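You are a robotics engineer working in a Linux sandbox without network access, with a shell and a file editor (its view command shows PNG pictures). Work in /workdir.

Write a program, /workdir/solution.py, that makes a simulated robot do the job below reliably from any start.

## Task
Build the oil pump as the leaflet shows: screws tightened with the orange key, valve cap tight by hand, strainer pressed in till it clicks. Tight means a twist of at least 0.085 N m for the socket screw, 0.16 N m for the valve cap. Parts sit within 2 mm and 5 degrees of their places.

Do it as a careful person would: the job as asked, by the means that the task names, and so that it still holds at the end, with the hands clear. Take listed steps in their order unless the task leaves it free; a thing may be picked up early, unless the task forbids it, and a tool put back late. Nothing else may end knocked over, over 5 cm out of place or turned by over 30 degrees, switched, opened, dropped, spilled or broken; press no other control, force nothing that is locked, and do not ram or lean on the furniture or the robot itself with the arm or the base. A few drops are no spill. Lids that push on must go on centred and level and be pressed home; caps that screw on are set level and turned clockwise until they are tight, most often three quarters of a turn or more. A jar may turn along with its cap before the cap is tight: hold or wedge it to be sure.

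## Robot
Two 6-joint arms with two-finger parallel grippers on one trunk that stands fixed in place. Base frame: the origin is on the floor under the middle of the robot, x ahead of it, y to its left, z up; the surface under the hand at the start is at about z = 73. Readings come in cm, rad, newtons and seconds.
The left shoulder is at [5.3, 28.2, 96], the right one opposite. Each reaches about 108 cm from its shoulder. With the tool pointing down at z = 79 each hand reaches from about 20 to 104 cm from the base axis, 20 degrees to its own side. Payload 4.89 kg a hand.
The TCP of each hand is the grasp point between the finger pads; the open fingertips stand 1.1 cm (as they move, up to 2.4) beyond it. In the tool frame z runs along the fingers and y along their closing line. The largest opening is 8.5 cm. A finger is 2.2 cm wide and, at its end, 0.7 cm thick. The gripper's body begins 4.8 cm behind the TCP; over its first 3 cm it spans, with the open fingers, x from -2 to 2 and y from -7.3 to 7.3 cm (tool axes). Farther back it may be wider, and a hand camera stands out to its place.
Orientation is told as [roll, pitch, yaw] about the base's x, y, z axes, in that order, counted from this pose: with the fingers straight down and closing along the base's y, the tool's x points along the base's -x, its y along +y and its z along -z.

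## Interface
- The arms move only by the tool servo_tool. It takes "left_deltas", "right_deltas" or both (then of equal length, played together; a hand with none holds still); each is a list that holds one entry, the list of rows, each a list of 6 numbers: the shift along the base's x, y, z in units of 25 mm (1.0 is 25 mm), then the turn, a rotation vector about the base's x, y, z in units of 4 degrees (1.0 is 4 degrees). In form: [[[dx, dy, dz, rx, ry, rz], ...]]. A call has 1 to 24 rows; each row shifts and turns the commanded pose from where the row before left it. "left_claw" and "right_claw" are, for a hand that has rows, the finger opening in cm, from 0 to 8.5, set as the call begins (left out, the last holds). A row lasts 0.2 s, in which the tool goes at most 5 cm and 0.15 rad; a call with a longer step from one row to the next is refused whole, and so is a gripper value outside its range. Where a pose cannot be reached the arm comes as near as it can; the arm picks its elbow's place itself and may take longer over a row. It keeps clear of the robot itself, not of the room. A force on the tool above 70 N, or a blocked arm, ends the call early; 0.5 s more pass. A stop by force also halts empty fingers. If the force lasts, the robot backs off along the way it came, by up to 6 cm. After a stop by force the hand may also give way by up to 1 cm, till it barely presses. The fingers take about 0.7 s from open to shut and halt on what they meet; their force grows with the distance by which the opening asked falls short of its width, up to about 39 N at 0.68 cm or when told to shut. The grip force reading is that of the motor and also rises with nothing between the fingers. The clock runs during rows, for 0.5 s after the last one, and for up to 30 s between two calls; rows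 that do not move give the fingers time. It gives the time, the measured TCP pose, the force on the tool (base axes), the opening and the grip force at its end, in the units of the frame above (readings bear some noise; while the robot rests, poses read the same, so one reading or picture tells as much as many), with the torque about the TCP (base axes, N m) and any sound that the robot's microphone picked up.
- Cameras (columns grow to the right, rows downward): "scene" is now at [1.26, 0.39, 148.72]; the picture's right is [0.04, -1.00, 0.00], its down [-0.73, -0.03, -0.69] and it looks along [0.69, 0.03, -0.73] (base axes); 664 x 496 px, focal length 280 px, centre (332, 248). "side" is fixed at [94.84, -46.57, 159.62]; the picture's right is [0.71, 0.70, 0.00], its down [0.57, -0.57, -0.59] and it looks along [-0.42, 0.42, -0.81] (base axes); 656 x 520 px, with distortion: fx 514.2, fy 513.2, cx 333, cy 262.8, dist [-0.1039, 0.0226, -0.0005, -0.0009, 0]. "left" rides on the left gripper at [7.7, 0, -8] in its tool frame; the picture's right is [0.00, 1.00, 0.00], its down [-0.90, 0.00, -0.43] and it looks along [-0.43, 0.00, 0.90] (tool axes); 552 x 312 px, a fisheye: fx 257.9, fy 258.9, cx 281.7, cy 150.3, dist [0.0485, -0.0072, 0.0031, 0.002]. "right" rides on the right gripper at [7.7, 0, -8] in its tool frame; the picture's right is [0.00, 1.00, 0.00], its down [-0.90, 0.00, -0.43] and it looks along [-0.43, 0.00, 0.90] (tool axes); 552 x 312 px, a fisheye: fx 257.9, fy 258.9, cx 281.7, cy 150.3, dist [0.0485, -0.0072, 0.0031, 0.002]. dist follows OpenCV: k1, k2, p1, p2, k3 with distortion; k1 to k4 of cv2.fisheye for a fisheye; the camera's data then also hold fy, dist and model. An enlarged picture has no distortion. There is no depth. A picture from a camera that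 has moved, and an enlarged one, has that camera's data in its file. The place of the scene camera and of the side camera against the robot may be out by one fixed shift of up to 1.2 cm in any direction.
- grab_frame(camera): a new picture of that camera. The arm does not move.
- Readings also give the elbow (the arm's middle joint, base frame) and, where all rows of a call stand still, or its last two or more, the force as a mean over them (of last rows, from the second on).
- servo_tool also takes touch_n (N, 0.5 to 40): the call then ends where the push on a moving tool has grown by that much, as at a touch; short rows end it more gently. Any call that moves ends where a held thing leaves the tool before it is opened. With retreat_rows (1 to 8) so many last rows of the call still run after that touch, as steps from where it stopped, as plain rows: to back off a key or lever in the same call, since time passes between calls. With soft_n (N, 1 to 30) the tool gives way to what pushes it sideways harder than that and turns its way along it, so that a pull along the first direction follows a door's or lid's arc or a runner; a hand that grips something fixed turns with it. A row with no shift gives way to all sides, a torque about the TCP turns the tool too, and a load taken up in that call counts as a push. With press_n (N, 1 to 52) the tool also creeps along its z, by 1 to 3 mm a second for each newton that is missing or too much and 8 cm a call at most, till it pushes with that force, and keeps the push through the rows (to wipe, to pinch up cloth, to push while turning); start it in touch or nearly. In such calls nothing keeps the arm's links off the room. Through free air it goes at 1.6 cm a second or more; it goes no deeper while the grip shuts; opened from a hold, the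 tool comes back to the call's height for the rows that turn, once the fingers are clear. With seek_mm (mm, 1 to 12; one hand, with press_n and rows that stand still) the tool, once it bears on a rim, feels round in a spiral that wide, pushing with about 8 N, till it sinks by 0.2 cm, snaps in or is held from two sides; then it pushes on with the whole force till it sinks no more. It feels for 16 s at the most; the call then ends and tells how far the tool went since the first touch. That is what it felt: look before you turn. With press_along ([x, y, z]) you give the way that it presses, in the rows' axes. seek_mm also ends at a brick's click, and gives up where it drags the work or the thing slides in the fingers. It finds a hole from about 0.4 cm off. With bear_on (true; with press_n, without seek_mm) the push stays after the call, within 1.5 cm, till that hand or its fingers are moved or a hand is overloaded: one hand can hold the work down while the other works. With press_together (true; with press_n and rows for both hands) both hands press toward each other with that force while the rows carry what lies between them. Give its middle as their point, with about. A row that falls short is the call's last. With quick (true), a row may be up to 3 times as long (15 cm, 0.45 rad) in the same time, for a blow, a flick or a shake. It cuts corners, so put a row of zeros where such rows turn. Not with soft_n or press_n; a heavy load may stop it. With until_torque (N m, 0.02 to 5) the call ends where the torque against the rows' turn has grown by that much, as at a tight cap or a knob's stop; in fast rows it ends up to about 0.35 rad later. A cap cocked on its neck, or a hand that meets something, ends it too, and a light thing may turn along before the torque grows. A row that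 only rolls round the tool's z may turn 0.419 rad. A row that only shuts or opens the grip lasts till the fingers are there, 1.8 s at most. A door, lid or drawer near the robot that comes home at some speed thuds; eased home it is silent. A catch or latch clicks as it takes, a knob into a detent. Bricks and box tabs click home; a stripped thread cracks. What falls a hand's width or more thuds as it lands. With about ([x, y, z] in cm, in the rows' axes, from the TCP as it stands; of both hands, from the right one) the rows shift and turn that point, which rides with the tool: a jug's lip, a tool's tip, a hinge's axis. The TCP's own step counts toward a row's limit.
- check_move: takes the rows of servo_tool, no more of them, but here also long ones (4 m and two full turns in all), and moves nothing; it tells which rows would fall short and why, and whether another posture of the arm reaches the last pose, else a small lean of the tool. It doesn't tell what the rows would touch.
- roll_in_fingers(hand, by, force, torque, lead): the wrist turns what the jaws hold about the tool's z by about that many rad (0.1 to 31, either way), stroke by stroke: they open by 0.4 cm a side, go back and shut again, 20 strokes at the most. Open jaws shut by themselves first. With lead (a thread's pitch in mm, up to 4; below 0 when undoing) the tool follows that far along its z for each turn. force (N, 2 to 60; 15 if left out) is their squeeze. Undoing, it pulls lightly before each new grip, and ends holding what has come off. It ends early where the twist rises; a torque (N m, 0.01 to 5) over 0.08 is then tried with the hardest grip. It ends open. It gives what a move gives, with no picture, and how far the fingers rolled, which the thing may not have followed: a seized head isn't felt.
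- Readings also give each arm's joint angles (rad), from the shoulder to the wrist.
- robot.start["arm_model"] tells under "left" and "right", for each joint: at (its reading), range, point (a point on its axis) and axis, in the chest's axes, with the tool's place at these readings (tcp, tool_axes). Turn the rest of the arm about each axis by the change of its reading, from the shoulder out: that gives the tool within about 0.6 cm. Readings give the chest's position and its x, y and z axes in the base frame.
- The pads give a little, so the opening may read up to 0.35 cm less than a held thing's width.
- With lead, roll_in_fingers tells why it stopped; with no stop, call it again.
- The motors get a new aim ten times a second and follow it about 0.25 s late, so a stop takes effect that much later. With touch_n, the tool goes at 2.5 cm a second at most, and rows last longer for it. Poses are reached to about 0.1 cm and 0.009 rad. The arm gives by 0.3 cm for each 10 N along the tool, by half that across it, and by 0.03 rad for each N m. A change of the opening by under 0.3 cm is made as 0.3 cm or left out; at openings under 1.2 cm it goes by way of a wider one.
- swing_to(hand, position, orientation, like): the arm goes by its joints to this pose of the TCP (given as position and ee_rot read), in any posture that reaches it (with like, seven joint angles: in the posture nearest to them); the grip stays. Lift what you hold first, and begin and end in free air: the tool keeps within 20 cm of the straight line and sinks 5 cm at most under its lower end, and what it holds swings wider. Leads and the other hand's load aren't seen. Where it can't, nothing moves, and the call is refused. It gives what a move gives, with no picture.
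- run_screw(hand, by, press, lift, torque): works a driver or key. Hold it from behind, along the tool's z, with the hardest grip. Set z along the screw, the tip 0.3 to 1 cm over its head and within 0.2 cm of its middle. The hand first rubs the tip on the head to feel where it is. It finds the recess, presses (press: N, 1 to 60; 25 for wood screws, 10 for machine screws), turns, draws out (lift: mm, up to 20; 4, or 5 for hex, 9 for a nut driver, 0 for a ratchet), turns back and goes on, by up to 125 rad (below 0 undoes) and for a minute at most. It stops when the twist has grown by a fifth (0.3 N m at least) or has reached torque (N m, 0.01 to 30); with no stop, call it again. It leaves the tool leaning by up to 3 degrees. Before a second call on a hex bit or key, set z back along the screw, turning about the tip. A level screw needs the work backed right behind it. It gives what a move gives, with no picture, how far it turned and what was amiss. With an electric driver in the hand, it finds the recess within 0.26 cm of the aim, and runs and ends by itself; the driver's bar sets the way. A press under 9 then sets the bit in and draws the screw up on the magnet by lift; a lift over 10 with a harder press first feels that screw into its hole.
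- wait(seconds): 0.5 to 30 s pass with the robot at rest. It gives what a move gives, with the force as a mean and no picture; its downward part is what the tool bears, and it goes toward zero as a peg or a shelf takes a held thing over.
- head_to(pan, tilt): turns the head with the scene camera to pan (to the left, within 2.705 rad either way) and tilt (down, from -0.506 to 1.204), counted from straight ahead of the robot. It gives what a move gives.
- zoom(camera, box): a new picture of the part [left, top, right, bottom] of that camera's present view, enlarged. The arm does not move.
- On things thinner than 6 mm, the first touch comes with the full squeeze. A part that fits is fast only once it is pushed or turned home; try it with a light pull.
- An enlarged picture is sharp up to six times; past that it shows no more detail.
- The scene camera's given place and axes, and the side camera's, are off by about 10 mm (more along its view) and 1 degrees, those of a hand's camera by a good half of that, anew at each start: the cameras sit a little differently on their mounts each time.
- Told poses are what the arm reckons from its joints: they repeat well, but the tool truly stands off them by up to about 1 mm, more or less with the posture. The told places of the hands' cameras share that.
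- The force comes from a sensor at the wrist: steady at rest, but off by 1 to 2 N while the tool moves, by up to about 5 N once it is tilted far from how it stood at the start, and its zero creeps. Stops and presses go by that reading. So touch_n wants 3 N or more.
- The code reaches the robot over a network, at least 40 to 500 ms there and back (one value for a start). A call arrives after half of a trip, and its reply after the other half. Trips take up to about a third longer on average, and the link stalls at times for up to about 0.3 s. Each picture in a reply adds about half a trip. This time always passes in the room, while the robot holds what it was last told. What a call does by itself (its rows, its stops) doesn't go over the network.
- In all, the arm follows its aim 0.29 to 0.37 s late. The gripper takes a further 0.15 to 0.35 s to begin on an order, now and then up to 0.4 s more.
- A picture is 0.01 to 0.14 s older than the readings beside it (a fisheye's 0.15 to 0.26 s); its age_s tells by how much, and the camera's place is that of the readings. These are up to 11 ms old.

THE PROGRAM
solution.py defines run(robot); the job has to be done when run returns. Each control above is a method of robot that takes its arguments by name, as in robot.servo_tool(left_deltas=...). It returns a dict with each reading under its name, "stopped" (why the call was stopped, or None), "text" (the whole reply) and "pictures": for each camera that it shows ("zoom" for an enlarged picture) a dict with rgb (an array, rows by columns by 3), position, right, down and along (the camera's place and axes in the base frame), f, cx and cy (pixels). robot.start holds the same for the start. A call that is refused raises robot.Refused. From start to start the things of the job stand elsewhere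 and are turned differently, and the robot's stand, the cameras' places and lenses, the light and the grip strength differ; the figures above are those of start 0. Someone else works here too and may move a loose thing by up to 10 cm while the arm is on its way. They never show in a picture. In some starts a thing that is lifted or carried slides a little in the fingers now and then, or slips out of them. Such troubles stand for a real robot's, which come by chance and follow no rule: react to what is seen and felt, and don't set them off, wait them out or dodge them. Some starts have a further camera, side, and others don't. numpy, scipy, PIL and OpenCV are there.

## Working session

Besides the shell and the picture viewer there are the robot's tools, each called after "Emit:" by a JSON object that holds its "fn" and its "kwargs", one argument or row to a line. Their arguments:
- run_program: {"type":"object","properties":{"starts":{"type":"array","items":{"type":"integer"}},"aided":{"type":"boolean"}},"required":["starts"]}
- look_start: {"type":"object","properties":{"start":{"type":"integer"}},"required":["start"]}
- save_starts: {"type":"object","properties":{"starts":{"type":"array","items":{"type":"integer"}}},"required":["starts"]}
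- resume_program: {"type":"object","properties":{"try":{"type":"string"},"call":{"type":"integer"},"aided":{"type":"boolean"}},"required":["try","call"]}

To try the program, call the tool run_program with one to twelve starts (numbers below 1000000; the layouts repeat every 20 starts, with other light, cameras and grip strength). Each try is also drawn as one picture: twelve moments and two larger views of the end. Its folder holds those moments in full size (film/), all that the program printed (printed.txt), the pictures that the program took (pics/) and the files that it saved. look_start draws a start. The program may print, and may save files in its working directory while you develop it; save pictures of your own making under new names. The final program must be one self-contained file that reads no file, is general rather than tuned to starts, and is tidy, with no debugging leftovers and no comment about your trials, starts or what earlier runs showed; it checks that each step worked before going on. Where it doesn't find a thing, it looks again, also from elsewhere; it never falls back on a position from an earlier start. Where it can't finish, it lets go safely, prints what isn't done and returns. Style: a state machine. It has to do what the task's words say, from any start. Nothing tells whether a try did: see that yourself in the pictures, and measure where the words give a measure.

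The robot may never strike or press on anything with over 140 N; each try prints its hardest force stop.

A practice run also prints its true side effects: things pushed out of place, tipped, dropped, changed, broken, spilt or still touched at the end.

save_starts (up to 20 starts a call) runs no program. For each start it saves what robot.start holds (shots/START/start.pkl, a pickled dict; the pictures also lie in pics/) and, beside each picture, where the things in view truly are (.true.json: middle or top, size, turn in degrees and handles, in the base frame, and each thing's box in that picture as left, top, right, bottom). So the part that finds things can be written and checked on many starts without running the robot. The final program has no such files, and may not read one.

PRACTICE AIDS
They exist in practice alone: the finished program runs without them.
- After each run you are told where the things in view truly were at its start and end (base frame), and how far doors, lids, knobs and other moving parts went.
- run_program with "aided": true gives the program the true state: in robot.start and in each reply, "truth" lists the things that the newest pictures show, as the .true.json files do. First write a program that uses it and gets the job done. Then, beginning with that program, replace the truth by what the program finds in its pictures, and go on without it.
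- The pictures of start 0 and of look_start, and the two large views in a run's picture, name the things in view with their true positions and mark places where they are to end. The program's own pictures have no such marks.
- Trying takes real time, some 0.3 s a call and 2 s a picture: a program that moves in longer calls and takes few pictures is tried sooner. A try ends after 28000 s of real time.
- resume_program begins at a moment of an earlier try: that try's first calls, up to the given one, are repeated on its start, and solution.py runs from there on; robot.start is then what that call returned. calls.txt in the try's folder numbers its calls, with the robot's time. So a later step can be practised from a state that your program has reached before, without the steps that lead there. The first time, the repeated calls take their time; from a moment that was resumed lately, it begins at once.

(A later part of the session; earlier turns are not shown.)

Emit:
{"fn": "run_program", "kwargs": {
  "starts": [223,224,225,228,230,231,234,235,238,239],
  "aided": false
}}

```text
start 223: the program ran to its end; ended at 2081 s after 704 calls; force stops 0; side effects: none; picture: runs/022_start223/film.png
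truly, at the start (base frame, cm): oil pump middle [66.2, 3.3, 76.0], turned -7.0 degrees; long-shafted pump gear middle [83.0, 20.6, 77.1], turned 180.0 degrees; short-shafted pump gear middle [61.8, 15.2, 76.0], turned -44.0 degrees; locating pin middle [63.1, -27.4, 75.1], turned 31.0 degrees; locating pin middle [72.0, -35.7, 75.1], turned 138.0 degrees; pump cover middle [78.3, -13.2, 74.9], turned -174.0 degrees; relief plunger middle [79.6, 14.7, 76.1], turned -20.0 degrees; relief spring middle [60.7, 33.0, 75.5], turned 11.0 degrees; socket screw middle [68.8, -20.6, 74.3], turned 46.0 degrees; socket screw middle [70.5, -27.3, 74.3], turned -20.0 degrees; socket screw middle [61.2, -40.8, 73.4], turned -127.0 degrees; valve cap middle [84.4, 29.7, 74.8], turned 94.0 degrees; oil strainer middle [75.7, 34.9, 75.9], turned -152.0 degrees; t-handled hex key middle [77.1, -30.8, 79.0], turned -87.0 degrees; pump gear parts board middle [71.2, 24.3, 74.0], turned -89.0 degrees; pump cover parts board middle [72.7, -24.0, 75.4], turned -87.0 degrees
truly, at the end (base frame, cm): oil pump middle [66.2, 3.3, 76.0], turned -7.0 degrees; long-shafted pump gear middle [64.7, 3.5, 78.2], turned 166.0 degrees; short-shafted pump gear middle [67.7, 3.1, 77.1], turned -57.0 degrees; locating pin middle [70.0, 4.7, 77.8], turned 19.0 degrees; locating pin middle [62.9, 5.6, 77.8], turned 146.0 degrees; pump cover middle [66.2, 3.3, 78.2], turned -7.0 degrees; relief plunger middle [59.9, 4.1, 78.0], turned -32.0 degrees; relief spring middle [59.9, 4.1, 78.8], turned -12.0 degrees; socket screw middle [62.2, 1.9, 78.0], turned 35.0 degrees; socket screw middle [69.7, 0.9, 78.0], turned -76.0 degrees; socket screw middle [66.5, 5.5, 78.0], turned -5.0 degrees; valve cap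 middle [59.9, 4.1, 79.5], turned 115.0 degrees; oil strainer middle [72.8, 2.5, 79.4], turned 177.0 degrees; t-handled hex key middle [77.0, -30.7, 79.0], turned -87.0 degrees; pump gear parts board middle [71.2, 24.3, 74.0], turned -89.0 degrees; yellow test lead middle [70.3, -48.0, 73.3]
screw 2 tight: the screw did not turn on: the bit has found no recess
The pump is built.

start 224: the program ran to its end; ended at 2027 s after 780 calls; force stops 0; side effects: none; picture: runs/022_start224/film.png
truly, at the start (base frame, cm): oil pump middle [63.1, 7.1, 76.0], turned -169.0 degrees; long-shafted pump gear middle [79.4, 38.5, 77.1], turned -158.0 degrees; short-shafted pump gear middle [66.5, 48.2, 75.1], turned 15.0 degrees; locating pin middle [57.9, -16.5, 74.2], turned 108.0 degrees; locating pin middle [77.9, -2.7, 74.2], turned -90.0 degrees; pump cover middle [60.3, -9.6, 74.8], turned -9.0 degrees; relief plunger middle [76.9, 48.9, 73.5], turned 154.0 degrees; relief spring middle [73.4, 47.8, 73.5], turned 0.0 degrees; socket screw middle [68.5, -15.2, 74.3], turned -12.0 degrees; socket screw middle [65.3, -19.8, 74.3], turned 17.0 degrees; socket screw middle [70.8, -24.6, 74.3], turned -148.0 degrees; valve cap middle [79.4, 28.2, 75.2], turned 18.0 degrees; oil strainer middle [69.2, 32.7, 75.9], turned 104.0 degrees; t-handled hex key middle [75.0, -24.0, 79.0], turned -90.0 degrees; pump gear parts board middle [68.4, 33.3, 74.0], turned -89.0 degrees; pump cover parts board middle [71.0, -17.0, 75.4], turned -90.0 degrees
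truly, at the end (base frame, cm): oil pump middle [63.1, 7.1, 76.0], turned -169.0 degrees; long-shafted pump gear middle [64.6, 7.4, 78.2], turned -41.0 degrees; short-shafted pump gear middle [61.6, 6.8, 77.1], turned 10.0 degrees; locating pin middle [60.0, 4.6, 77.8], turned 119.0 degrees; locating pin middle [67.0, 6.0, 77.8], turned -90.0 degrees; pump cover middle [63.1, 7.1, 78.2], turned -169.0 degrees; relief plunger middle [69.4, 8.4, 78.0], turned 23.0 degrees; relief spring middle [69.3, 8.4, 78.8], turned -31.0 degrees; socket screw middle [59.0, 8.2, 78.0], turned -67.0 degrees; socket screw middle [63.5, 5.0, 78.0], turned 7.0 degrees; socket screw middle [66.4, 9.7, 78.0], turned 33.0 degrees; valve cap middle [69.4, 8.4, 79.5], turned 0.0 degrees; oil strainer middle [56.6, 5.8, 79.4], turned 82.0 degrees; pump gear parts board middle [68.4, 33.3, 74.0], turned -89.0 degrees; t-handled hex key middle [75.0, -24.0, 79.0], turned -90.0 degrees; yellow test lead middle [70.3, -38.0, 73.3]
long gear: the part is no longer where it was
short gear: the part is not at its place
The pump is built.

start 225: the program ran to its end; ended at 1089 s after 543 calls; force stops 0; side effects: none; picture: runs/022_start225/film.png
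truly, at the start (base frame, cm): oil pump middle [57.0, 13.5, 76.0], turned -90.0 degrees; long-shafted pump gear middle [68.5, 51.2, 77.1], turned 29.0 degrees; short-shafted pump gear middle [63.2, 36.2, 76.0], turned -173.0 degrees; locating pin middle [50.2, -26.5, 74.2], turned -90.0 degrees; locating pin middle [51.1, -20.0, 75.1], turned -5.0 degrees; pump cover middle [70.0, -8.3, 75.0], turned 97.0 degrees; relief plunger middle [56.1, 25.2, 75.2], turned -21.0 degrees; relief spring middle [47.7, 35.8, 74.6], turned -164.0 degrees; socket screw middle [52.2, -14.0, 74.3], turned -49.0 degrees; socket screw middle [59.3, -18.6, 74.3], turned 150.0 degrees; socket screw middle [56.4, -27.1, 73.4], turned -98.0 degrees; valve cap middle [70.4, 42.6, 75.2], turned -143.0 degrees; oil strainer middle [56.2, 53.2, 75.0], turned -8.0 degrees; t-handled hex key middle [64.6, -17.9, 79.0], turned -94.0 degrees; pump cover parts board middle [61.0, -10.7, 75.4], turned -94.0 degrees; pump gear parts board middle [61.0, 39.0, 74.0], turned -90.0 degrees
truly, at the end (base frame, cm): oil pump middle [57.0, 13.5, 76.0], turned -90.0 degrees; long-shafted pump gear middle [56.7, 15.0, 79.1], turned 36.0 degrees; short-shafted pump gear middle [57.0, 12.0, 77.1], turned 90.0 degrees; locating pin middle [58.9, 9.9, 77.8], turned -30.0 degrees; locating pin middle [58.9, 17.1, 77.8], turned 98.0 degrees; pump cover middle [39.9, 7.1, 73.6], turned -89.0 degrees; relief plunger middle [56.1, 25.2, 75.2], turned -21.0 degrees; relief spring middle [47.7, 35.8, 74.6], turned -164.0 degrees; socket screw middle [52.2, -14.0, 74.3], turned -49.0 degrees; socket screw middle [59.3, -18.6, 74.3], turned 150.0 degrees; socket screw middle [56.4, -27.1, 73.4], turned -98.0 degrees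; valve cap middle [70.4, 42.6, 75.2], turned -143.0 degrees; oil strainer middle [56.2, 53.2, 75.0], turned -8.0 degrees; t-handled hex key middle [64.6, -17.9, 79.0], turned -94.0 degrees; yellow test lead middle [60.3, -33.0, 73.3]; blue test lead middle [60.3, -39.0, 73.3]
pin 1: the right arm was stopped: stopped in row 10 (right hand): the held thing left the tool; the commanded pose is now the measured one
cover: the part met something over its place
cover: the part met something over its place
cover: the part met something over its place
cover: the part met something over its place
cover: the part met something over its place
cover: the part met something over its place
cover: the part met something over its place
cover: the left arm was stopped: stopped in row 9 (left hand): the held thing left the tool; the commanded pose is now the measured one
cover: the part is not at its place
cover: the part met something over its place
cover: the part met something over its place
cover: the part met something over its place
cover: the part met something over its place
cover: the part met something over its place
cover: the part met something over its place
Giving up: the part met something over its place
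Not done: cover, screw 1, screw 2, screw 3, screw 1 tight, screw 2 tight, screw 3 tight, key back in its post, plunger, spring, valve cap, strainer

start 228: the program ran to its end; ended at 1746 s after 704 calls; force stops 0; side effects: none; picture: runs/022_start228/film.png
truly, at the start (base frame, cm): oil pump middle [65.8, 0.4, 76.0], turned 86.0 degrees; long-shafted pump gear middle [69.4, 38.7, 76.2], turned 165.0 degrees; short-shafted pump gear middle [76.7, 17.6, 76.0], turned -52.0 degrees; locating pin middle [65.3, -26.1, 75.1], turned -8.0 degrees; locating pin middle [67.9, -41.6, 74.2], turned -154.0 degrees; pump cover middle [73.7, -23.2, 75.3], turned -161.0 degrees; relief plunger middle [60.8, 12.1, 76.1], turned -29.0 degrees; relief spring middle [84.1, 19.1, 74.6], turned 98.0 degrees; socket screw middle [57.4, -22.4, 73.4], turned 61.0 degrees; socket screw middle [65.2, -31.4, 74.3], turned 106.0 degrees; socket screw middle [61.1, -36.4, 74.3], turned 79.0 degrees; valve cap middle [70.8, 21.6, 75.2], turned 116.0 degrees; oil strainer middle [82.6, 28.8, 75.9], turned -154.0 degrees; t-handled hex key middle [75.0, -34.0, 79.0], turned -90.0 degrees; pump cover parts board middle [71.0, -27.0, 75.4], turned -90.0 degrees; pump gear parts board middle [71.0, 24.0, 74.0], turned -90.0 degrees
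truly, at the end (base frame, cm): oil pump middle [65.8, 0.5, 76.0], turned 86.0 degrees; long-shafted pump gear middle [65.7, -1.0, 78.2], turned 132.0 degrees; short-shafted pump gear middle [65.9, 2.0, 77.1], turned -125.0 degrees; locating pin middle [63.6, -3.0, 77.8], turned 23.0 degrees; locating pin middle [64.2, 4.2, 77.8], turned -48.0 degrees; pump cover middle [65.8, 0.5, 78.2], turned 86.0 degrees; relief plunger middle [65.3, -5.9, 78.0], turned -41.0 degrees; relief spring middle [65.4, -5.9, 78.8], turned 70.0 degrees; socket screw middle [68.0, 4.1, 78.0], turned 21.0 degrees; socket screw middle [63.6, 0.6, 78.0], turned -74.0 degrees; socket screw middle [67.4, -3.5, 78.0], turned -52.0 degrees; valve cap middle [65.3, -5.9, 79.5], turned 144.0 degrees; oil strainer middle [66.3, 7.0, 79.4], turned -171.0 degrees; t-handled hex key middle [74.5, -34.0, 79.0], turned -91.0 degrees; pump gear parts board middle [71.0, 24.0, 74.0], turned -90.0 degrees; pump cover parts board middle [70.7, -26.9, 75.4], turned -91.0 degrees
The pump is built.

start 230: the program ran to its end; ended at 1307 s after 782 calls; force stops 0; side effects: none; picture: runs/022_start230/film.png
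truly, at the start (base frame, cm): oil pump middle [56.2, 3.6, 76.0], turned -112.0 degrees; long-shafted pump gear middle [53.5, 30.5, 76.2], turned -22.0 degrees; short-shafted pump gear middle [55.0, 40.5, 76.0], turned -17.0 degrees; locating pin middle [56.5, -31.4, 75.1], turned 73.0 degrees; locating pin middle [73.2, -7.2, 74.2], turned 51.0 degrees; pump cover middle [71.0, -19.3, 75.3], turned 171.0 degrees; relief plunger middle [77.7, 25.4, 76.1], turned 58.0 degrees; relief spring middle [71.9, 28.1, 75.5], turned -135.0 degrees; socket screw middle [56.4, -19.6, 74.3], turned 36.0 degrees; socket screw middle [55.8, -25.9, 74.3], turned 33.0 degrees; socket screw middle [63.6, -32.8, 74.3], turned 82.0 degrees; valve cap middle [75.8, 33.0, 75.2], turned 103.0 degrees; oil strainer middle [71.9, 39.2, 75.9], turned 76.0 degrees; red test lead middle [65.3, 50.0, 73.3]; pump gear parts board middle [66.7, 29.0, 74.0], turned -86.0 degrees; green test lead middle [65.3, 56.0, 73.3]
truly, at the end (base frame, cm): oil pump middle [56.2, 3.6, 76.0], turned -112.0 degrees; long-shafted pump gear middle [56.8, 5.0, 78.2], turned -47.0 degrees; short-shafted pump gear middle [55.6, 2.2, 77.1], turned -124.0 degrees; locating pin middle [56.6, -0.5, 77.8], turned 148.0 degrees; locating pin middle [59.3, 6.2, 77.8], turned 101.0 degrees; pump cover middle [41.3, 11.8, 75.8], turned 12.0 degrees; relief plunger middle [77.7, 25.4, 76.1], turned 58.0 degrees; relief spring middle [71.9, 28.1, 75.5], turned -135.0 degrees; socket screw middle [56.4, -19.6, 74.3], turned 36.0 degrees; socket screw middle [55.8, -25.9, 74.3], turned 33.0 degrees; socket screw middle [63.6, -32.8, 74.3], turned 82.0 degrees; valve cap middle [75.8, 33.0, 75.2], turned 103.0 degrees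; oil strainer middle [41.6, 15.3, 74.5], turned 19.0 degrees; t-handled hex key middle [70.0, -29.0, 79.0], turned -90.0 degrees; pump gear parts board middle [66.7, 29.0, 74.0], turned -86.0 degrees; yellow test lead middle [65.3, -43.0, 73.3]
long gear: the part is no longer where it was
long gear: the fingers shut to 0.00 cm instead of 1.20 cm
long gear: the part is no longer where it was
long gear: the fingers shut to 0.00 cm instead of 1.20 cm
long gear: the fingers shut to 4.16 cm instead of 3.40 cm
long gear: the fingers shut to 4.16 cm instead of 3.40 cm
long gear: the fingers shut to 4.16 cm instead of 3.40 cm
long gear: the fingers shut to 4.28 cm instead of 3.40 cm
long gear: the fingers shut to 4.24 cm instead of 3.40 cm
long gear: the fingers shut to 4.16 cm instead of 3.40 cm
long gear: the fingers shut to 4.24 cm instead of 3.40 cm
long gear: the fingers shut to 4.20 cm instead of 3.40 cm
long gear: the fingers shut to 0.00 cm instead of 1.20 cm
long gear: the fingers shut to 2.20 cm instead of 3.40 cm
cover: the fingers shut to 1.32 cm instead of 2.40 cm
cover: the fingers shut to 1.28 cm instead of 2.40 cm
cover: the fingers shut to 1.32 cm instead of 2.39 cm
cover: the fingers shut to 1.28 cm instead of 2.39 cm
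cover: the fingers shut to 1.32 cm instead of 2.39 cm
cover: the fingers shut to 1.32 cm instead of 2.39 cm
cover: the fingers shut to 1.32 cm instead of 2.39 cm
cover: the fingers shut to 1.32 cm instead of 2.40 cm
cover: the fingers shut to 1.32 cm instead of 2.49 cm
cover: the fingers shut to 1.28 cm instead of 2.40 cm
cover: the fingers met something on their way to the part
cover: the fingers shut to 1.28 cm instead of 2.40 cm
cover: the fingers shut to 1.32 cm instead of 2.40 cm
cover: the fingers met something on their way to the part
cover: the fingers shut to 2.40 cm instead of 3.70 cm
Giving up: the fingers shut to 2.40 cm instead of 3.70 cm
Not done: cover, screw 1, screw 2, screw 3, screw 1 tight, screw 2 tight, screw 3 tight, key back in its post, plunger, spring, valve cap, strainer

start 231: the program ran to its end; ended at 2299 s after 938 calls; force stops 0; side effects: none; picture: runs/022_start231/film.png
truly, at the start (base frame, cm): oil pump middle [66.9, 9.4, 76.0], turned 71.0 degrees; long-shafted pump gear middle [73.9, 37.7, 77.1], turned 173.0 degrees; short-shafted pump gear middle [84.6, 26.4, 76.0], turned 12.0 degrees; locating pin middle [67.1, -7.5, 75.1], turned 153.0 degrees; locating pin middle [74.9, -18.6, 75.1], turned 48.0 degrees; pump cover middle [80.7, -7.0, 75.2], turned 17.0 degrees; relief plunger middle [72.7, 45.5, 76.1], turned 21.0 degrees; relief spring middle [64.8, 42.6, 75.5], turned -144.0 degrees; socket screw middle [73.3, -12.7, 74.3], turned 80.0 degrees; socket screw middle [76.9, -24.7, 74.3], turned -39.0 degrees; socket screw middle [62.9, -30.1, 73.4], turned 93.0 degrees; valve cap middle [86.1, 40.4, 75.2], turned -15.0 degrees; oil strainer middle [85.2, 48.1, 75.9], turned 174.0 degrees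; pump gear parts board middle [76.5, 36.5, 74.0], turned -90.0 degrees; t-handled hex key middle [82.1, -23.1, 79.0], turned -86.0 degrees; red test lead middle [75.3, 55.0, 73.3]
truly, at the end (base frame, cm): oil pump middle [66.9, 9.4, 76.0], turned 71.0 degrees; long-shafted pump gear middle [66.4, 8.0, 78.2], turned -6.0 degrees; short-shafted pump gear middle [67.4, 10.8, 77.1], turned 56.0 degrees; locating pin middle [66.2, 13.4, 77.8], turned -151.0 degrees; locating pin middle [64.0, 6.6, 77.8], turned 114.0 degrees; pump cover middle [66.9, 9.4, 78.2], turned 71.0 degrees; relief plunger middle [64.9, 3.3, 78.0], turned -14.0 degrees; relief spring middle [64.8, 3.4, 78.8], turned 174.0 degrees; socket screw middle [64.8, 10.1, 78.0], turned -56.0 degrees; socket screw middle [67.5, 5.2, 78.0], turned -151.0 degrees; socket screw middle [69.9, 12.4, 78.0], turned 134.0 degrees; valve cap middle [64.9, 3.3, 79.5], turned 2.0 degrees; oil strainer middle [69.0, 15.7, 79.4], turned 157.0 degrees
long gear: the part is no longer where it was
screw 1: the left arm was stopped: stopped in row 23 (left hand): the held thing left the tool; the commanded pose is now the measured one
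screw 2: the right arm was stopped: stopped in row 16 (right hand): the held thing left the tool; the commanded pose is now the measured one
key back in its post: the right arm was stopped: stopped in row 13 (right hand): the held thing left the tool; the commanded pose is now the measured one
key back in its post: the part is not at its place
key back in its post: the hands cannot meet
The pump is built.

start 234: the program ran to its end; ended at 2189 s after 890 calls; force stops 0; side effects: none; picture: runs/022_start234/film.png
truly, at the start (base frame, cm): oil pump middle [69.6, 3.1, 76.0], turned 13.0 degrees; long-shafted pump gear middle [68.6, 30.6, 77.1], turned 111.0 degrees; short-shafted pump gear middle [64.2, 14.7, 75.1], turned -121.0 degrees; locating pin middle [57.6, -27.4, 74.2], turned 109.0 degrees; locating pin middle [69.4, -31.4, 75.1], turned 174.0 degrees; pump cover middle [80.0, -18.3, 75.0], turned 17.0 degrees; relief plunger middle [68.0, 22.8, 76.1], turned -16.0 degrees; relief spring middle [70.4, 14.9, 74.6], turned -166.0 degrees; socket screw middle [71.1, -18.7, 74.3], turned -130.0 degrees; socket screw middle [69.6, -25.4, 74.3], turned 102.0 degrees; socket screw middle [72.1, -29.0, 74.3], turned -48.0 degrees; valve cap middle [84.4, 29.9, 74.5], turned 89.0 degrees; oil strainer middle [73.5, 41.5, 75.9], turned -19.0 degrees; t-handled hex key middle [75.0, -29.0, 79.0], turned -90.0 degrees; pump cover parts board middle [71.0, -22.0, 75.4], turned -90.0 degrees; pump gear parts board middle [69.5, 30.5, 74.0], turned -86.0 degrees
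truly, at the end (base frame, cm): oil pump middle [69.6, 3.1, 76.0], turned 12.0 degrees; long-shafted pump gear middle [68.1, 2.8, 78.2], turned 89.0 degrees; short-shafted pump gear middle [71.0, 3.5, 77.1], turned -48.0 degrees; locating pin middle [72.7, 5.7, 77.8], turned 126.0 degrees; locating pin middle [65.6, 4.2, 77.8], turned -171.0 degrees; pump cover middle [69.5, 3.1, 78.2], turned 12.0 degrees; relief plunger middle [63.3, 1.7, 78.0], turned -31.0 degrees; relief spring middle [63.3, 1.8, 78.8], turned -171.0 degrees; socket screw middle [73.7, 2.1, 78.0], turned -71.0 degrees; socket screw middle [66.3, 0.4, 78.0], turned 47.0 degrees; socket screw middle [69.1, 5.3, 78.0], turned -10.0 degrees; valve cap middle [63.3, 1.7, 79.5], turned 11.0 degrees; oil strainer middle [76.0, 4.5, 79.4], turned -46.0 degrees; t-handled hex key middle [75.4, -28.5, 79.0], turned -90.0 degrees; pump gear parts board middle [69.5, 30.5, 74.0], turned -86.0 degrees; yellow test lead middle [70.3, -43.0, 73.3]
short gear: the part is not at its place
The pump is built.

start 235: the program ran to its end; ended at 2393 s after 984 calls; force stops 1, the hardest at 77 N; side effects: none; picture: runs/022_start235/film.png
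truly, at the start (base frame, cm): oil pump middle [67.0, -1.5, 76.0], turned -90.0 degrees; long-shafted pump gear middle [57.7, 17.6, 76.2], turned 86.0 degrees; short-shafted pump gear middle [75.0, 33.2, 76.0], turned 70.0 degrees; locating pin middle [76.7, -40.8, 74.2], turned -63.0 degrees; locating pin middle [68.9, -18.8, 75.1], turned 172.0 degrees; pump cover middle [79.7, -21.5, 75.0], turned 38.0 degrees; relief plunger middle [68.4, 22.5, 76.1], turned 44.0 degrees; relief spring middle [84.1, 20.1, 74.6], turned -99.0 degrees; socket screw middle [70.5, -23.4, 74.3], turned 12.0 degrees; socket screw middle [61.1, -31.8, 74.3], turned -24.0 degrees; socket screw middle [60.7, -37.0, 74.3], turned -106.0 degrees; valve cap middle [76.2, 22.4, 75.2], turned -63.0 degrees; oil strainer middle [82.2, 27.5, 75.9], turned -169.0 degrees; t-handled hex key middle [75.0, -34.0, 79.0], turned -90.0 degrees; pump cover parts board middle [71.0, -27.0, 75.4], turned -90.0 degrees; yellow test lead middle [70.3, -48.0, 73.3]
truly, at the end (base frame, cm): oil pump middle [67.0, -1.5, 76.0], turned -90.0 degrees; long-shafted pump gear middle [67.0, 0.0, 78.2], turned 65.0 degrees; short-shafted pump gear middle [67.0, -3.1, 77.1], turned 28.0 degrees; locating pin middle [68.9, -5.1, 77.8], turned -125.0 degrees; locating pin middle [68.9, 2.1, 77.8], turned -108.0 degrees; pump cover middle [67.0, -1.5, 78.2], turned -90.0 degrees; relief plunger middle [67.0, 4.9, 78.0], turned 30.0 degrees; relief spring middle [66.9, 4.9, 78.8], turned -113.0 degrees; socket screw middle [69.2, -1.5, 78.0], turned 48.0 degrees; socket screw middle [65.1, 2.3, 78.0], turned -89.0 degrees; socket screw middle [65.1, -5.3, 78.0], turned -90.0 degrees; valve cap middle [67.0,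 4.9, 79.5], turned -38.0 degrees; oil strainer middle [67.0, -8.1, 79.4], turned 163.0 degrees; t-handled hex key middle [74.8, -33.9, 79.0], turned -90.0 degrees; pump gear parts board middle [71.0, 24.0, 74.0], turned -90.0 degrees; pump cover parts board middle [70.9, -26.9, 75.4], turned -90.0 degrees
long gear: the load has slipped from the left hand
short gear: the part is not at its place
screw 1: the part cannot be made out in the hand
screw 1: the part leaves the other hand no room
screw 1: the hands cannot meet
screw 2: the part leaves the other hand no room
screw 2: the hands cannot meet
screw 2: the left arm was stopped: stopped in row 11 (right hand): the force on the tool passed its limit at 77 N (the readings are from after the stop) (hand on the other arm); the commanded pose is now the measured one
screw 3: the right arm was stopped: stopped in row 17 (right hand): the held thing left the tool; the commanded pose is now the measured one
screw 1 tight: the screw did not turn on: the bit has found no recess
screw 1 tight: the screw did not turn on: the bit has found no recess
The pump is built.

start 238: the program ran to its end; ended at 2376 s after 918 calls; force stops 0; side effects: none; picture: runs/022_start238/film.png
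truly, at the start (base frame, cm): oil pump middle [59.8, 4.1, 76.0], turned 33.0 degrees; long-shafted pump gear middle [55.6, 34.7, 77.1], turned -13.0 degrees; short-shafted pump gear middle [52.9, 21.8, 75.1], turned -83.0 degrees; locating pin middle [53.3, -35.3, 74.2], turned -84.0 degrees; locating pin middle [63.9, -12.5, 75.1], turned -101.0 degrees; pump cover middle [74.3, -19.3, 75.1], turned -148.0 degrees; relief plunger middle [56.3, 43.1, 75.2], turned 154.0 degrees; relief spring middle [74.2, 14.1, 74.6], turned 82.0 degrees; socket screw middle [50.6, -21.3, 73.4], turned 127.0 degrees; socket screw middle [56.7, -29.0, 74.3], turned -7.0 degrees; socket screw middle [56.3, -31.9, 74.3], turned -4.0 degrees; valve cap middle [77.3, 32.4, 75.2], turned 17.0 degrees; oil strainer middle [67.1, 38.5, 75.9], turned -169.0 degrees; t-handled hex key middle [70.0, -29.0, 79.0], turned -90.0 degrees; pump gear parts board middle [66.0, 29.0, 74.0], turned -90.0 degrees; pump cover parts board middle [66.0, -22.0, 75.4], turned -90.0 degrees
truly, at the end (base frame, cm): oil pump middle [59.8, 4.1, 76.0], turned 33.0 degrees; long-shafted pump gear middle [58.5, 3.3, 78.2], turned -44.0 degrees; short-shafted pump gear middle [61.0, 4.9, 77.1], turned -55.0 degrees; locating pin middle [61.8, 7.7, 77.8], turned -35.0 degrees; locating pin middle [55.7, 3.8, 77.8], turned -84.0 degrees; pump cover middle [59.8, 4.2, 78.2], turned 33.0 degrees; relief plunger middle [54.4, 0.7, 78.0], turned 111.0 degrees; relief spring middle [54.5, 0.7, 78.8], turned 61.0 degrees; socket screw middle [57.6, 0.5, 78.0], turned 37.0 degrees; socket screw middle [64.0, 4.6, 78.0], turned -29.0 degrees; socket screw middle [58.6, 6.0, 78.0], turned -55.0 degrees; valve cap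 middle [54.4, 0.7, 79.5], turned -3.0 degrees; oil strainer middle [65.3, 7.7, 79.4], turned 166.0 degrees; t-handled hex key middle [70.0, -29.0, 79.0], turned -90.0 degrees; pump gear parts board middle [66.0, 29.0, 74.0], turned -90.0 degrees; yellow test lead middle [65.3, -43.0, 73.3]
screw 3: the left arm was stopped: stopped in row 4 (left hand): the held thing left the tool; the commanded pose is now the measured one
screw 3: the left arm was stopped: stopped in row 19 (right hand): the held thing left the tool; the commanded pose is now the measured one
screw 1 tight: the screw did not turn on: the bit has found no recess
key back in its post: the right arm was stopped: stopped in row 18 (right hand): the held thing left the tool; the commanded pose is now the measured one
key back in its post: the right arm was stopped: stopped in row 5 (right hand): the held thing left the tool; the commanded pose is now the measured one
The pump is built.

start 239: the program ran to its end; ended at 2255 s after 829 calls; force stops 0; side effects: none; picture: runs/022_start239/film.png
truly, at the start (base frame, cm): oil pump middle [61.1, -9.6, 76.0], turned -22.0 degrees; long-shafted pump gear middle [49.7, 15.5, 77.1], turned -69.0 degrees; short-shafted pump gear middle [47.6, 31.7, 76.0], turned -46.0 degrees; locating pin middle [50.4, -30.8, 75.1], turned 38.0 degrees; locating pin middle [50.9, -20.8, 75.1], turned 48.0 degrees; pump cover middle [62.7, -26.2, 75.3], turned -170.0 degrees; relief plunger middle [74.2, 19.7, 75.2], turned 166.0 degrees; relief spring middle [68.6, 5.5, 74.6], turned 131.0 degrees; socket screw middle [48.1, -33.4, 73.9], turned 159.0 degrees; socket screw middle [59.0, -37.8, 74.3], turned -74.0 degrees; socket screw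 middle [57.0, -42.5, 74.3], turned -15.0 degrees; valve cap middle [71.8, 15.7, 75.2], turned -34.0 degrees; oil strainer middle [67.3, 29.1, 75.9], turned -3.0 degrees; t-handled hex key middle [65.0, -39.0, 79.0], turned -90.0 degrees; pump gear parts board middle [60.0, 21.3, 74.0], turned -86.0 degrees; yellow test lead middle [60.3, -53.0, 73.3]
truly, at the end (base frame, cm): oil pump middle [61.1, -9.6, 76.0], turned -23.0 degrees; long-shafted pump gear middle [59.7, -9.0, 78.2], turned -134.0 degrees; short-shafted pump gear middle [62.5, -10.1, 77.1], turned -75.0 degrees; locating pin middle [65.2, -9.2, 77.8], turned 18.0 degrees; locating pin middle [58.5, -6.5, 77.8], turned 20.0 degrees; pump cover middle [61.1, -9.6, 78.2], turned -22.0 degrees; relief plunger middle [55.2, -7.1, 78.0], turned 135.0 degrees; relief spring middle [55.2, -7.1, 78.8], turned 116.0 degrees; socket screw middle [61.9, -7.6, 78.0], turned 110.0 degrees; socket screw middle [63.9, -12.8, 78.0], turned -59.0 degrees; socket screw middle [56.9, -9.9, 78.0], turned 17.0 degrees; valve cap middle [55.2, -7.1, 79.5], turned -59.0 degrees; oil strainer middle [67.2, -12.1, 79.4], turned -28.0 degrees; t-handled hex key middle [64.9, -39.1, 79.0], turned -90.0 degrees; pump gear parts board middle [60.0, 21.3, 74.0], turned -86.0 degrees; pump cover parts board middle [60.9, -32.2, 75.4], turned -90.0 degrees
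screw 3: the right arm fell short
screw 3: the hands cannot meet
screw 2 tight: the screw did not turn on: the bit has found no recess
screw 2 tight: the screw did not turn on: too slow
screw 2 tight: the screw did not turn on: the bit has found no recess
The pump is built.
```

```bash
cd /workdir; md5sum solution.py; ls runs/022_start225 runs/022_start230; ls runs/022_start225/pics | wc -l; ls runs/022_start230/pics | wc -l; wc -l src/*; cat dev/sheet.py; cat dev/L.sh; cat dev/tail_log.py
```

```text
2eba9aa96c6354efe063a1937ea9c9e8  solution.py
runs/022_start225:
calls.txt
film
film.png
pics
printed.txt
solution.py

runs/022_start230:
calls.txt
film
film.png
pics
printed.txt
solution.py
420
506
   331 src/a_geometry.py
    64 src/b_things.py
   199 src/c_vision.py
   222 src/d_arm.py
   211 src/e_search.py
   395 src/f_bench.py
   157 src/g_grips.py
   214 src/h_finder.py
   175 src/i_hands.py
   280 src/j_fitter.py
   306 src/k_job.py
  2554 total
import sys,cv2,numpy as np,glob
def sheet(d,ns,out,w=300,cols=5):
    ims=[]
    for n in ns:
        f=glob.glob(f'{d}/{int(n):03d}_*.png')
        if not f: continue
        im=cv2.imread(f[0]); im=cv2.resize(im,(w,int(w*im.shape[0]/im.shape[1])),interpolation=cv2.INTER_AREA)
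        c=np.zeros((w,w,3),np.uint8); c[:min(w,im.shape[0])]=im[:w]
        cv2.putText(c,str(n),(3,16),0,0.55,(0,255,255),1); ims.append(c)
    while len(ims)%cols: ims.append(np.zeros((w,w,3),np.uint8))
    cv2.imwrite(out,np.vstack([np.hstack(ims[i:i+cols]) for i in range(0,len(ims),cols)]))
if __name__=='__main__': sheet(sys.argv[1],sys.argv[2:],'/tmp/sheet.png')
L () { awk -v a=$2 -v b=$3 '{n=substr($1,2)+0} n>=a&&n<=b' runs/$(ls runs | grep "_start$1$" | tail -1)/log.txt | sed -E 's/stopped in row [0-9]+ \((left|right) hand\): //; s/ +/ /g; s/; the commanded pose is now the measured one//' | cut -c1-${W:-150}; }
P () { for s in "$@"; do echo "== $s"; L $s 0 9999 | grep "PRINT\|BUG\|GUARD" | sed 's/PRINT //' | cut -c1-110; done; }


# ---- development only
import resource as _rs, pickle as _pk, time as _time, sys as _sys, traceback as _tb
np.set_printoptions(precision=2,suppress=True,linewidth=170)
_SHOTS=open('shots.pkl','wb'); _T0=_time.time(); _LIMIT=[6000]; _TAG=['']; _LOG=open('log.txt','w'); _N=[0]; _LINK=[None]; _RESUME=[None]; _UNTIL=[None]
def log(*a):
    print('[%d %.0f]'%(_N[0],_LINK[0].readings['clock'] if _LINK[0] else 0),*[('%.2f'%x if isinstance(x,float) else x) for x in a],file=_LOG,flush=True)
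def print(*a,**k):
    import builtins
    if 'file' in k: return builtins.print(*a,**k)
    log('PRINT',*a)
    if a[0].startswith(('Not done','The pump is','Giving')): builtins.print(*a)
_pic=Arm.picture
def _picture(self,reply,name):
    p=reply['pictures'][name]
    d={k:v for k,v in p.items() if k!='rgb'}
    d.update(png=cv2.imencode('.jpg',p['rgb'][...,::-1],[cv2.IMWRITE_JPEG_QUALITY,97,cv2.IMWRITE_JPEG_SAMPLING_FACTOR,cv2.IMWRITE_JPEG_SAMPLING_FACTOR_444])[1],tag=_TAG[0],side=self.side,pose=self.pose,opening=self.opening,call=_N[0],white=self.white,
             truth=reply.get('truth'),mount_error=self.mount_error.copy(),clock=self.link.readings['clock'],load=self.load and self.load.T,
             readings={k:v for k,v in self.link.readings.items() if k.startswith(('left_','right_'))})
    _pk.dump(d,_SHOTS); _SHOTS.flush()
    return _pic(self,reply,name)
Arm.picture=_picture
class _Guard(BaseException): pass
_call=Link.call
_CALLS=open('replies.txt','w')
def _c(self,control,**a):
    _LINK[0]=self
    if _time.time()-_T0>_LIMIT[0] or _rs.getrusage(0).ru_maxrss>420000: raise _Guard('guard')
    r=_call(self,control,**a); _N[0]+=1
    print('---',_N[0],_TAG[0],control,{k:(len(v[0]) if 'deltas' in k else v) for k,v in a.items()},'\n',r['text'],file=_CALLS,flush=True)
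    ex=[l for l in r['text'].split('\n') if l.startswith(('heard','turned','fingers rolled','stopped'))or 'amiss' in l]
    if ex or control in('run_screw','roll_in_fingers') or 'press_n' in a:
        s=a.get('hand') or ('left' if 'left_deltas' in a else 'right')
        log('  <',control[:5],s[0],{k:v for k,v in a.items() if k in('touch_n','press_n','seek_mm')} or '',r[s+'_position'],r[s+'_wrist_force'],' / '.join(x.split(';')[0][:90] for x in ex).replace('the force on the tool changed by as much as was asked','touch'))
    return r
Link.call=_c
_SHAPES={k:v for k,v in list(globals().items()) if isinstance(v,Shape)}
def _pack(b):
    n=[k for k,v in _SHAPES.items() if v is b.shape]
    return (n[0] if n else (b.shape.low,b.shape.high)),b.T
def _unpack(x): return Body(_SHAPES[x[0]] if isinstance(x[0],str) else Shape([Block(*zip(*x[0]))]),x[1])
def _state(j):
    b=j.bench
    return dict(things={k:_pack(v) for k,v in b.things.items()},fitted={k:_pack(v) for k,v in b.fitted.items()},loose={k:v.name for k,v in j.finder.loose.items()},
       arms=[(a.mount_error,a.white,a.load and _pack(a.load),a.load_width,a.told_mount) for a in b.arms],n=_N[0],readings={k:v for k,v in b.link.readings.items() if k not in('pictures','text')},
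       todo=[s.title for s in j.todo],arm=j.arm.side,style=j.style.name,post_seen=j.post_seen,tag=_TAG[0])
_SNAPS=open('snaps.pkl','wb')
class _Wrap:
    def __init__(s,r,st): s._r=r; s.start={**r.start,**st}
    def __getattr__(s,n): return getattr(s._r,n)
def _restore(robot,run,call,fake=False):
    f=open(f'/workdir/runs/{run}/snaps.pkl','rb'); start=_pk.load(f); d=None
    with contextlib.suppress(EOFError):
        while d is None or d['n']<call: d=_pk.load(f)
    j=Job(_Wrap(robot,{**(d['readings'] if fake else {}),**start})); b=j.bench; _N[0]=d['n']; _LINK[0]=b.link
    b.things={k:_unpack(v) for k,v in d['things'].items()}; b.fitted={k:_unpack(v) for k,v in d['fitted'].items()}; j.finder.loose={k:KINDS[v] for k,v in d['loose'].items()}; j.finder.serial=itertools.count(100)
    for a,x in zip(b.arms,d['arms']): a.mount_error,a.white,a.load,a.load_width,a.told_mount=x; a.load=a.load and _unpack(a.load)
    S={s.title:s for s in STEPS}; j.todo=collections.deque(S[t] for t in d['todo']); j.step=j.todo[0] if j.todo else None; j.arm=getattr(b,d['arm']); j.style=Style[d['style']]; j.post_seen=d['post_seen']
    return j,start,d['tag']
def _wrap_state(name):
    f=getattr(Job,name)
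    def g(s):
        _TAG[0]=f'{s.step.title if s.step else ""} {name.upper()}'
        if name!='begin_step': log('##',_TAG[0],s.arm.side[0] if s.arm.load else '','cpu %.0f'%_time.process_time())
        elif s.todo and s.todo[0].title==_UNTIL[0]: raise _Guard('until')
        _pk.dump(_state(s),_SNAPS); _SNAPS.flush()
        try: return f(s)
        except Setback: raise
        except Exception: log('BUG',_tb.format_exc()[-900:]); raise
    setattr(Job,name,g)
for _s in State:
    if _s is not State.DONE: _wrap_state(_s.name.lower())
def _b(x): return 'None' if x is None else '%s ax%s'%(x.middle,x.axis)
def _d(a,b,R=np.eye(3)): return '%s %.0fdeg'%((a.T-b.T)[:3,3]@R,np.degrees(angle(a.axis,b.axis)))
def _after(cls,name,show):
    f=getattr(cls,name)
    def g(s,*a,**k):
        pre=show[0](s,*a) if isinstance(show,tuple) else None
        r=f(s,*a,**k)
        try: log('  '+name,*(show[1](s,r,pre,*a) if isinstance(show,tuple) else show(s,r,*a)))
        except Exception as e: log('  '+name,'log error',repr(e))
        return r
    setattr(cls,name,g)
_after(Bench,'calibrate',lambda s,r,arm:(arm.side,r[:3,3],np.degrees(rotvec(r[:3,:3])),s.things['pump'].T[:3,3],np.degrees(heading(s.things['pump'].T))))
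_after(Finder,'take_stock',lambda s,r,v,names:['%s%s'%(n,s.bench.things[n].middle.round(1)) for n,k in s.loose.items() if k.name in names])
_after(Finder,'spot',lambda s,r,k,*a:(k.name,['%.2f'%e for e,_ in r[:6]]))
_after(Finder,'examine',lambda s,r,n:(n,r and r.evidence,_b(s.bench.things[n]),r and len(r.clutter)))
_after(Job,'choose_grip',lambda s,r:(r[0].side,r[1].style.name,'w',r[1].width,'open',r[1].opening,'lean %.0f'%np.degrees(angle(r[1].T[:3,2],-Z)),'worth',float(r[1].worth)))
_after(Hands,'close_on',lambda s,r,arm,g:(arm.side,arm.load_width,'T',arm.load.T[:3,3],arm.load.axis))
_sl=sight_load
def sight_load(h,views,aside):
    e,b=r=_sl(h,views,aside); log('  sight_load','%.2f %s'%(e,b and _d(b,h.load))); return r
_after(Fitter,'measure',lambda s,r,h,st:(h.load.T[:3,3],h.load.axis))
_sb=Fitter.sight_base
def _sight_base(s,arm,st,bl):
    r=_sb(s,arm,st,bl)
    if not arm.load and s.bench.other(arm).load: log('  watcher sees base',r and (r.T-s.bench.things[st.base].T)[:2,3])
    return r
Fitter.sight_base=_sight_base
_after(Hands,'lay_down',lambda s,r,arm:(_b(r),))
_after(Fitter,'look_at_base',(lambda s,arm,st,*a:s.bench.things[st.base],lambda s,r,pre,arm,st,*a:(r,(s.bench.things[st.base].T-pre.T)[:2,3])))
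_after(Fitter,'look_at_load',(lambda s,arm,st:arm.load,lambda s,r,pre,arm,st:(float(r),_d(arm.load,pre))))
_after(Fitter,'sinks',lambda s,r,arm,st:(bool(r),s.offset(st,arm.held)-(0,0,st.rest)))
_after(Bench,'wriggle',lambda s,r,arm:(arm.side,))
_after(Fitter,'inspect',lambda s,r,st,v:(len(v),r[0],r[1] and s.offset(st,r[1])-(0,0,st.home)))
def run(robot):
    try:
        if _RESUME[0]:
            job,start,tag=_restore(robot,*_RESUME[0][:2]); _pk.dump(start,_SNAPS)
            first=_RESUME[0][2] if len(_RESUME[0])>2 else tag.split()[-1]
            job.calibrate=lambda:(delattr(job,'calibrate'),State[first])[1]
        else:
            _pk.dump({k:robot.start[k] for k in('arm_model','pictures')},_SNAPS); job=Job(robot)
        job.run()
    except _Guard as e: log('GUARD',e); print('Not done: guard at',_TAG[0])
    log('peak MB',_rs.getrusage(0).ru_maxrss//1024,'cpu',_time.process_time(),'wall',_time.time()-_T0)
```

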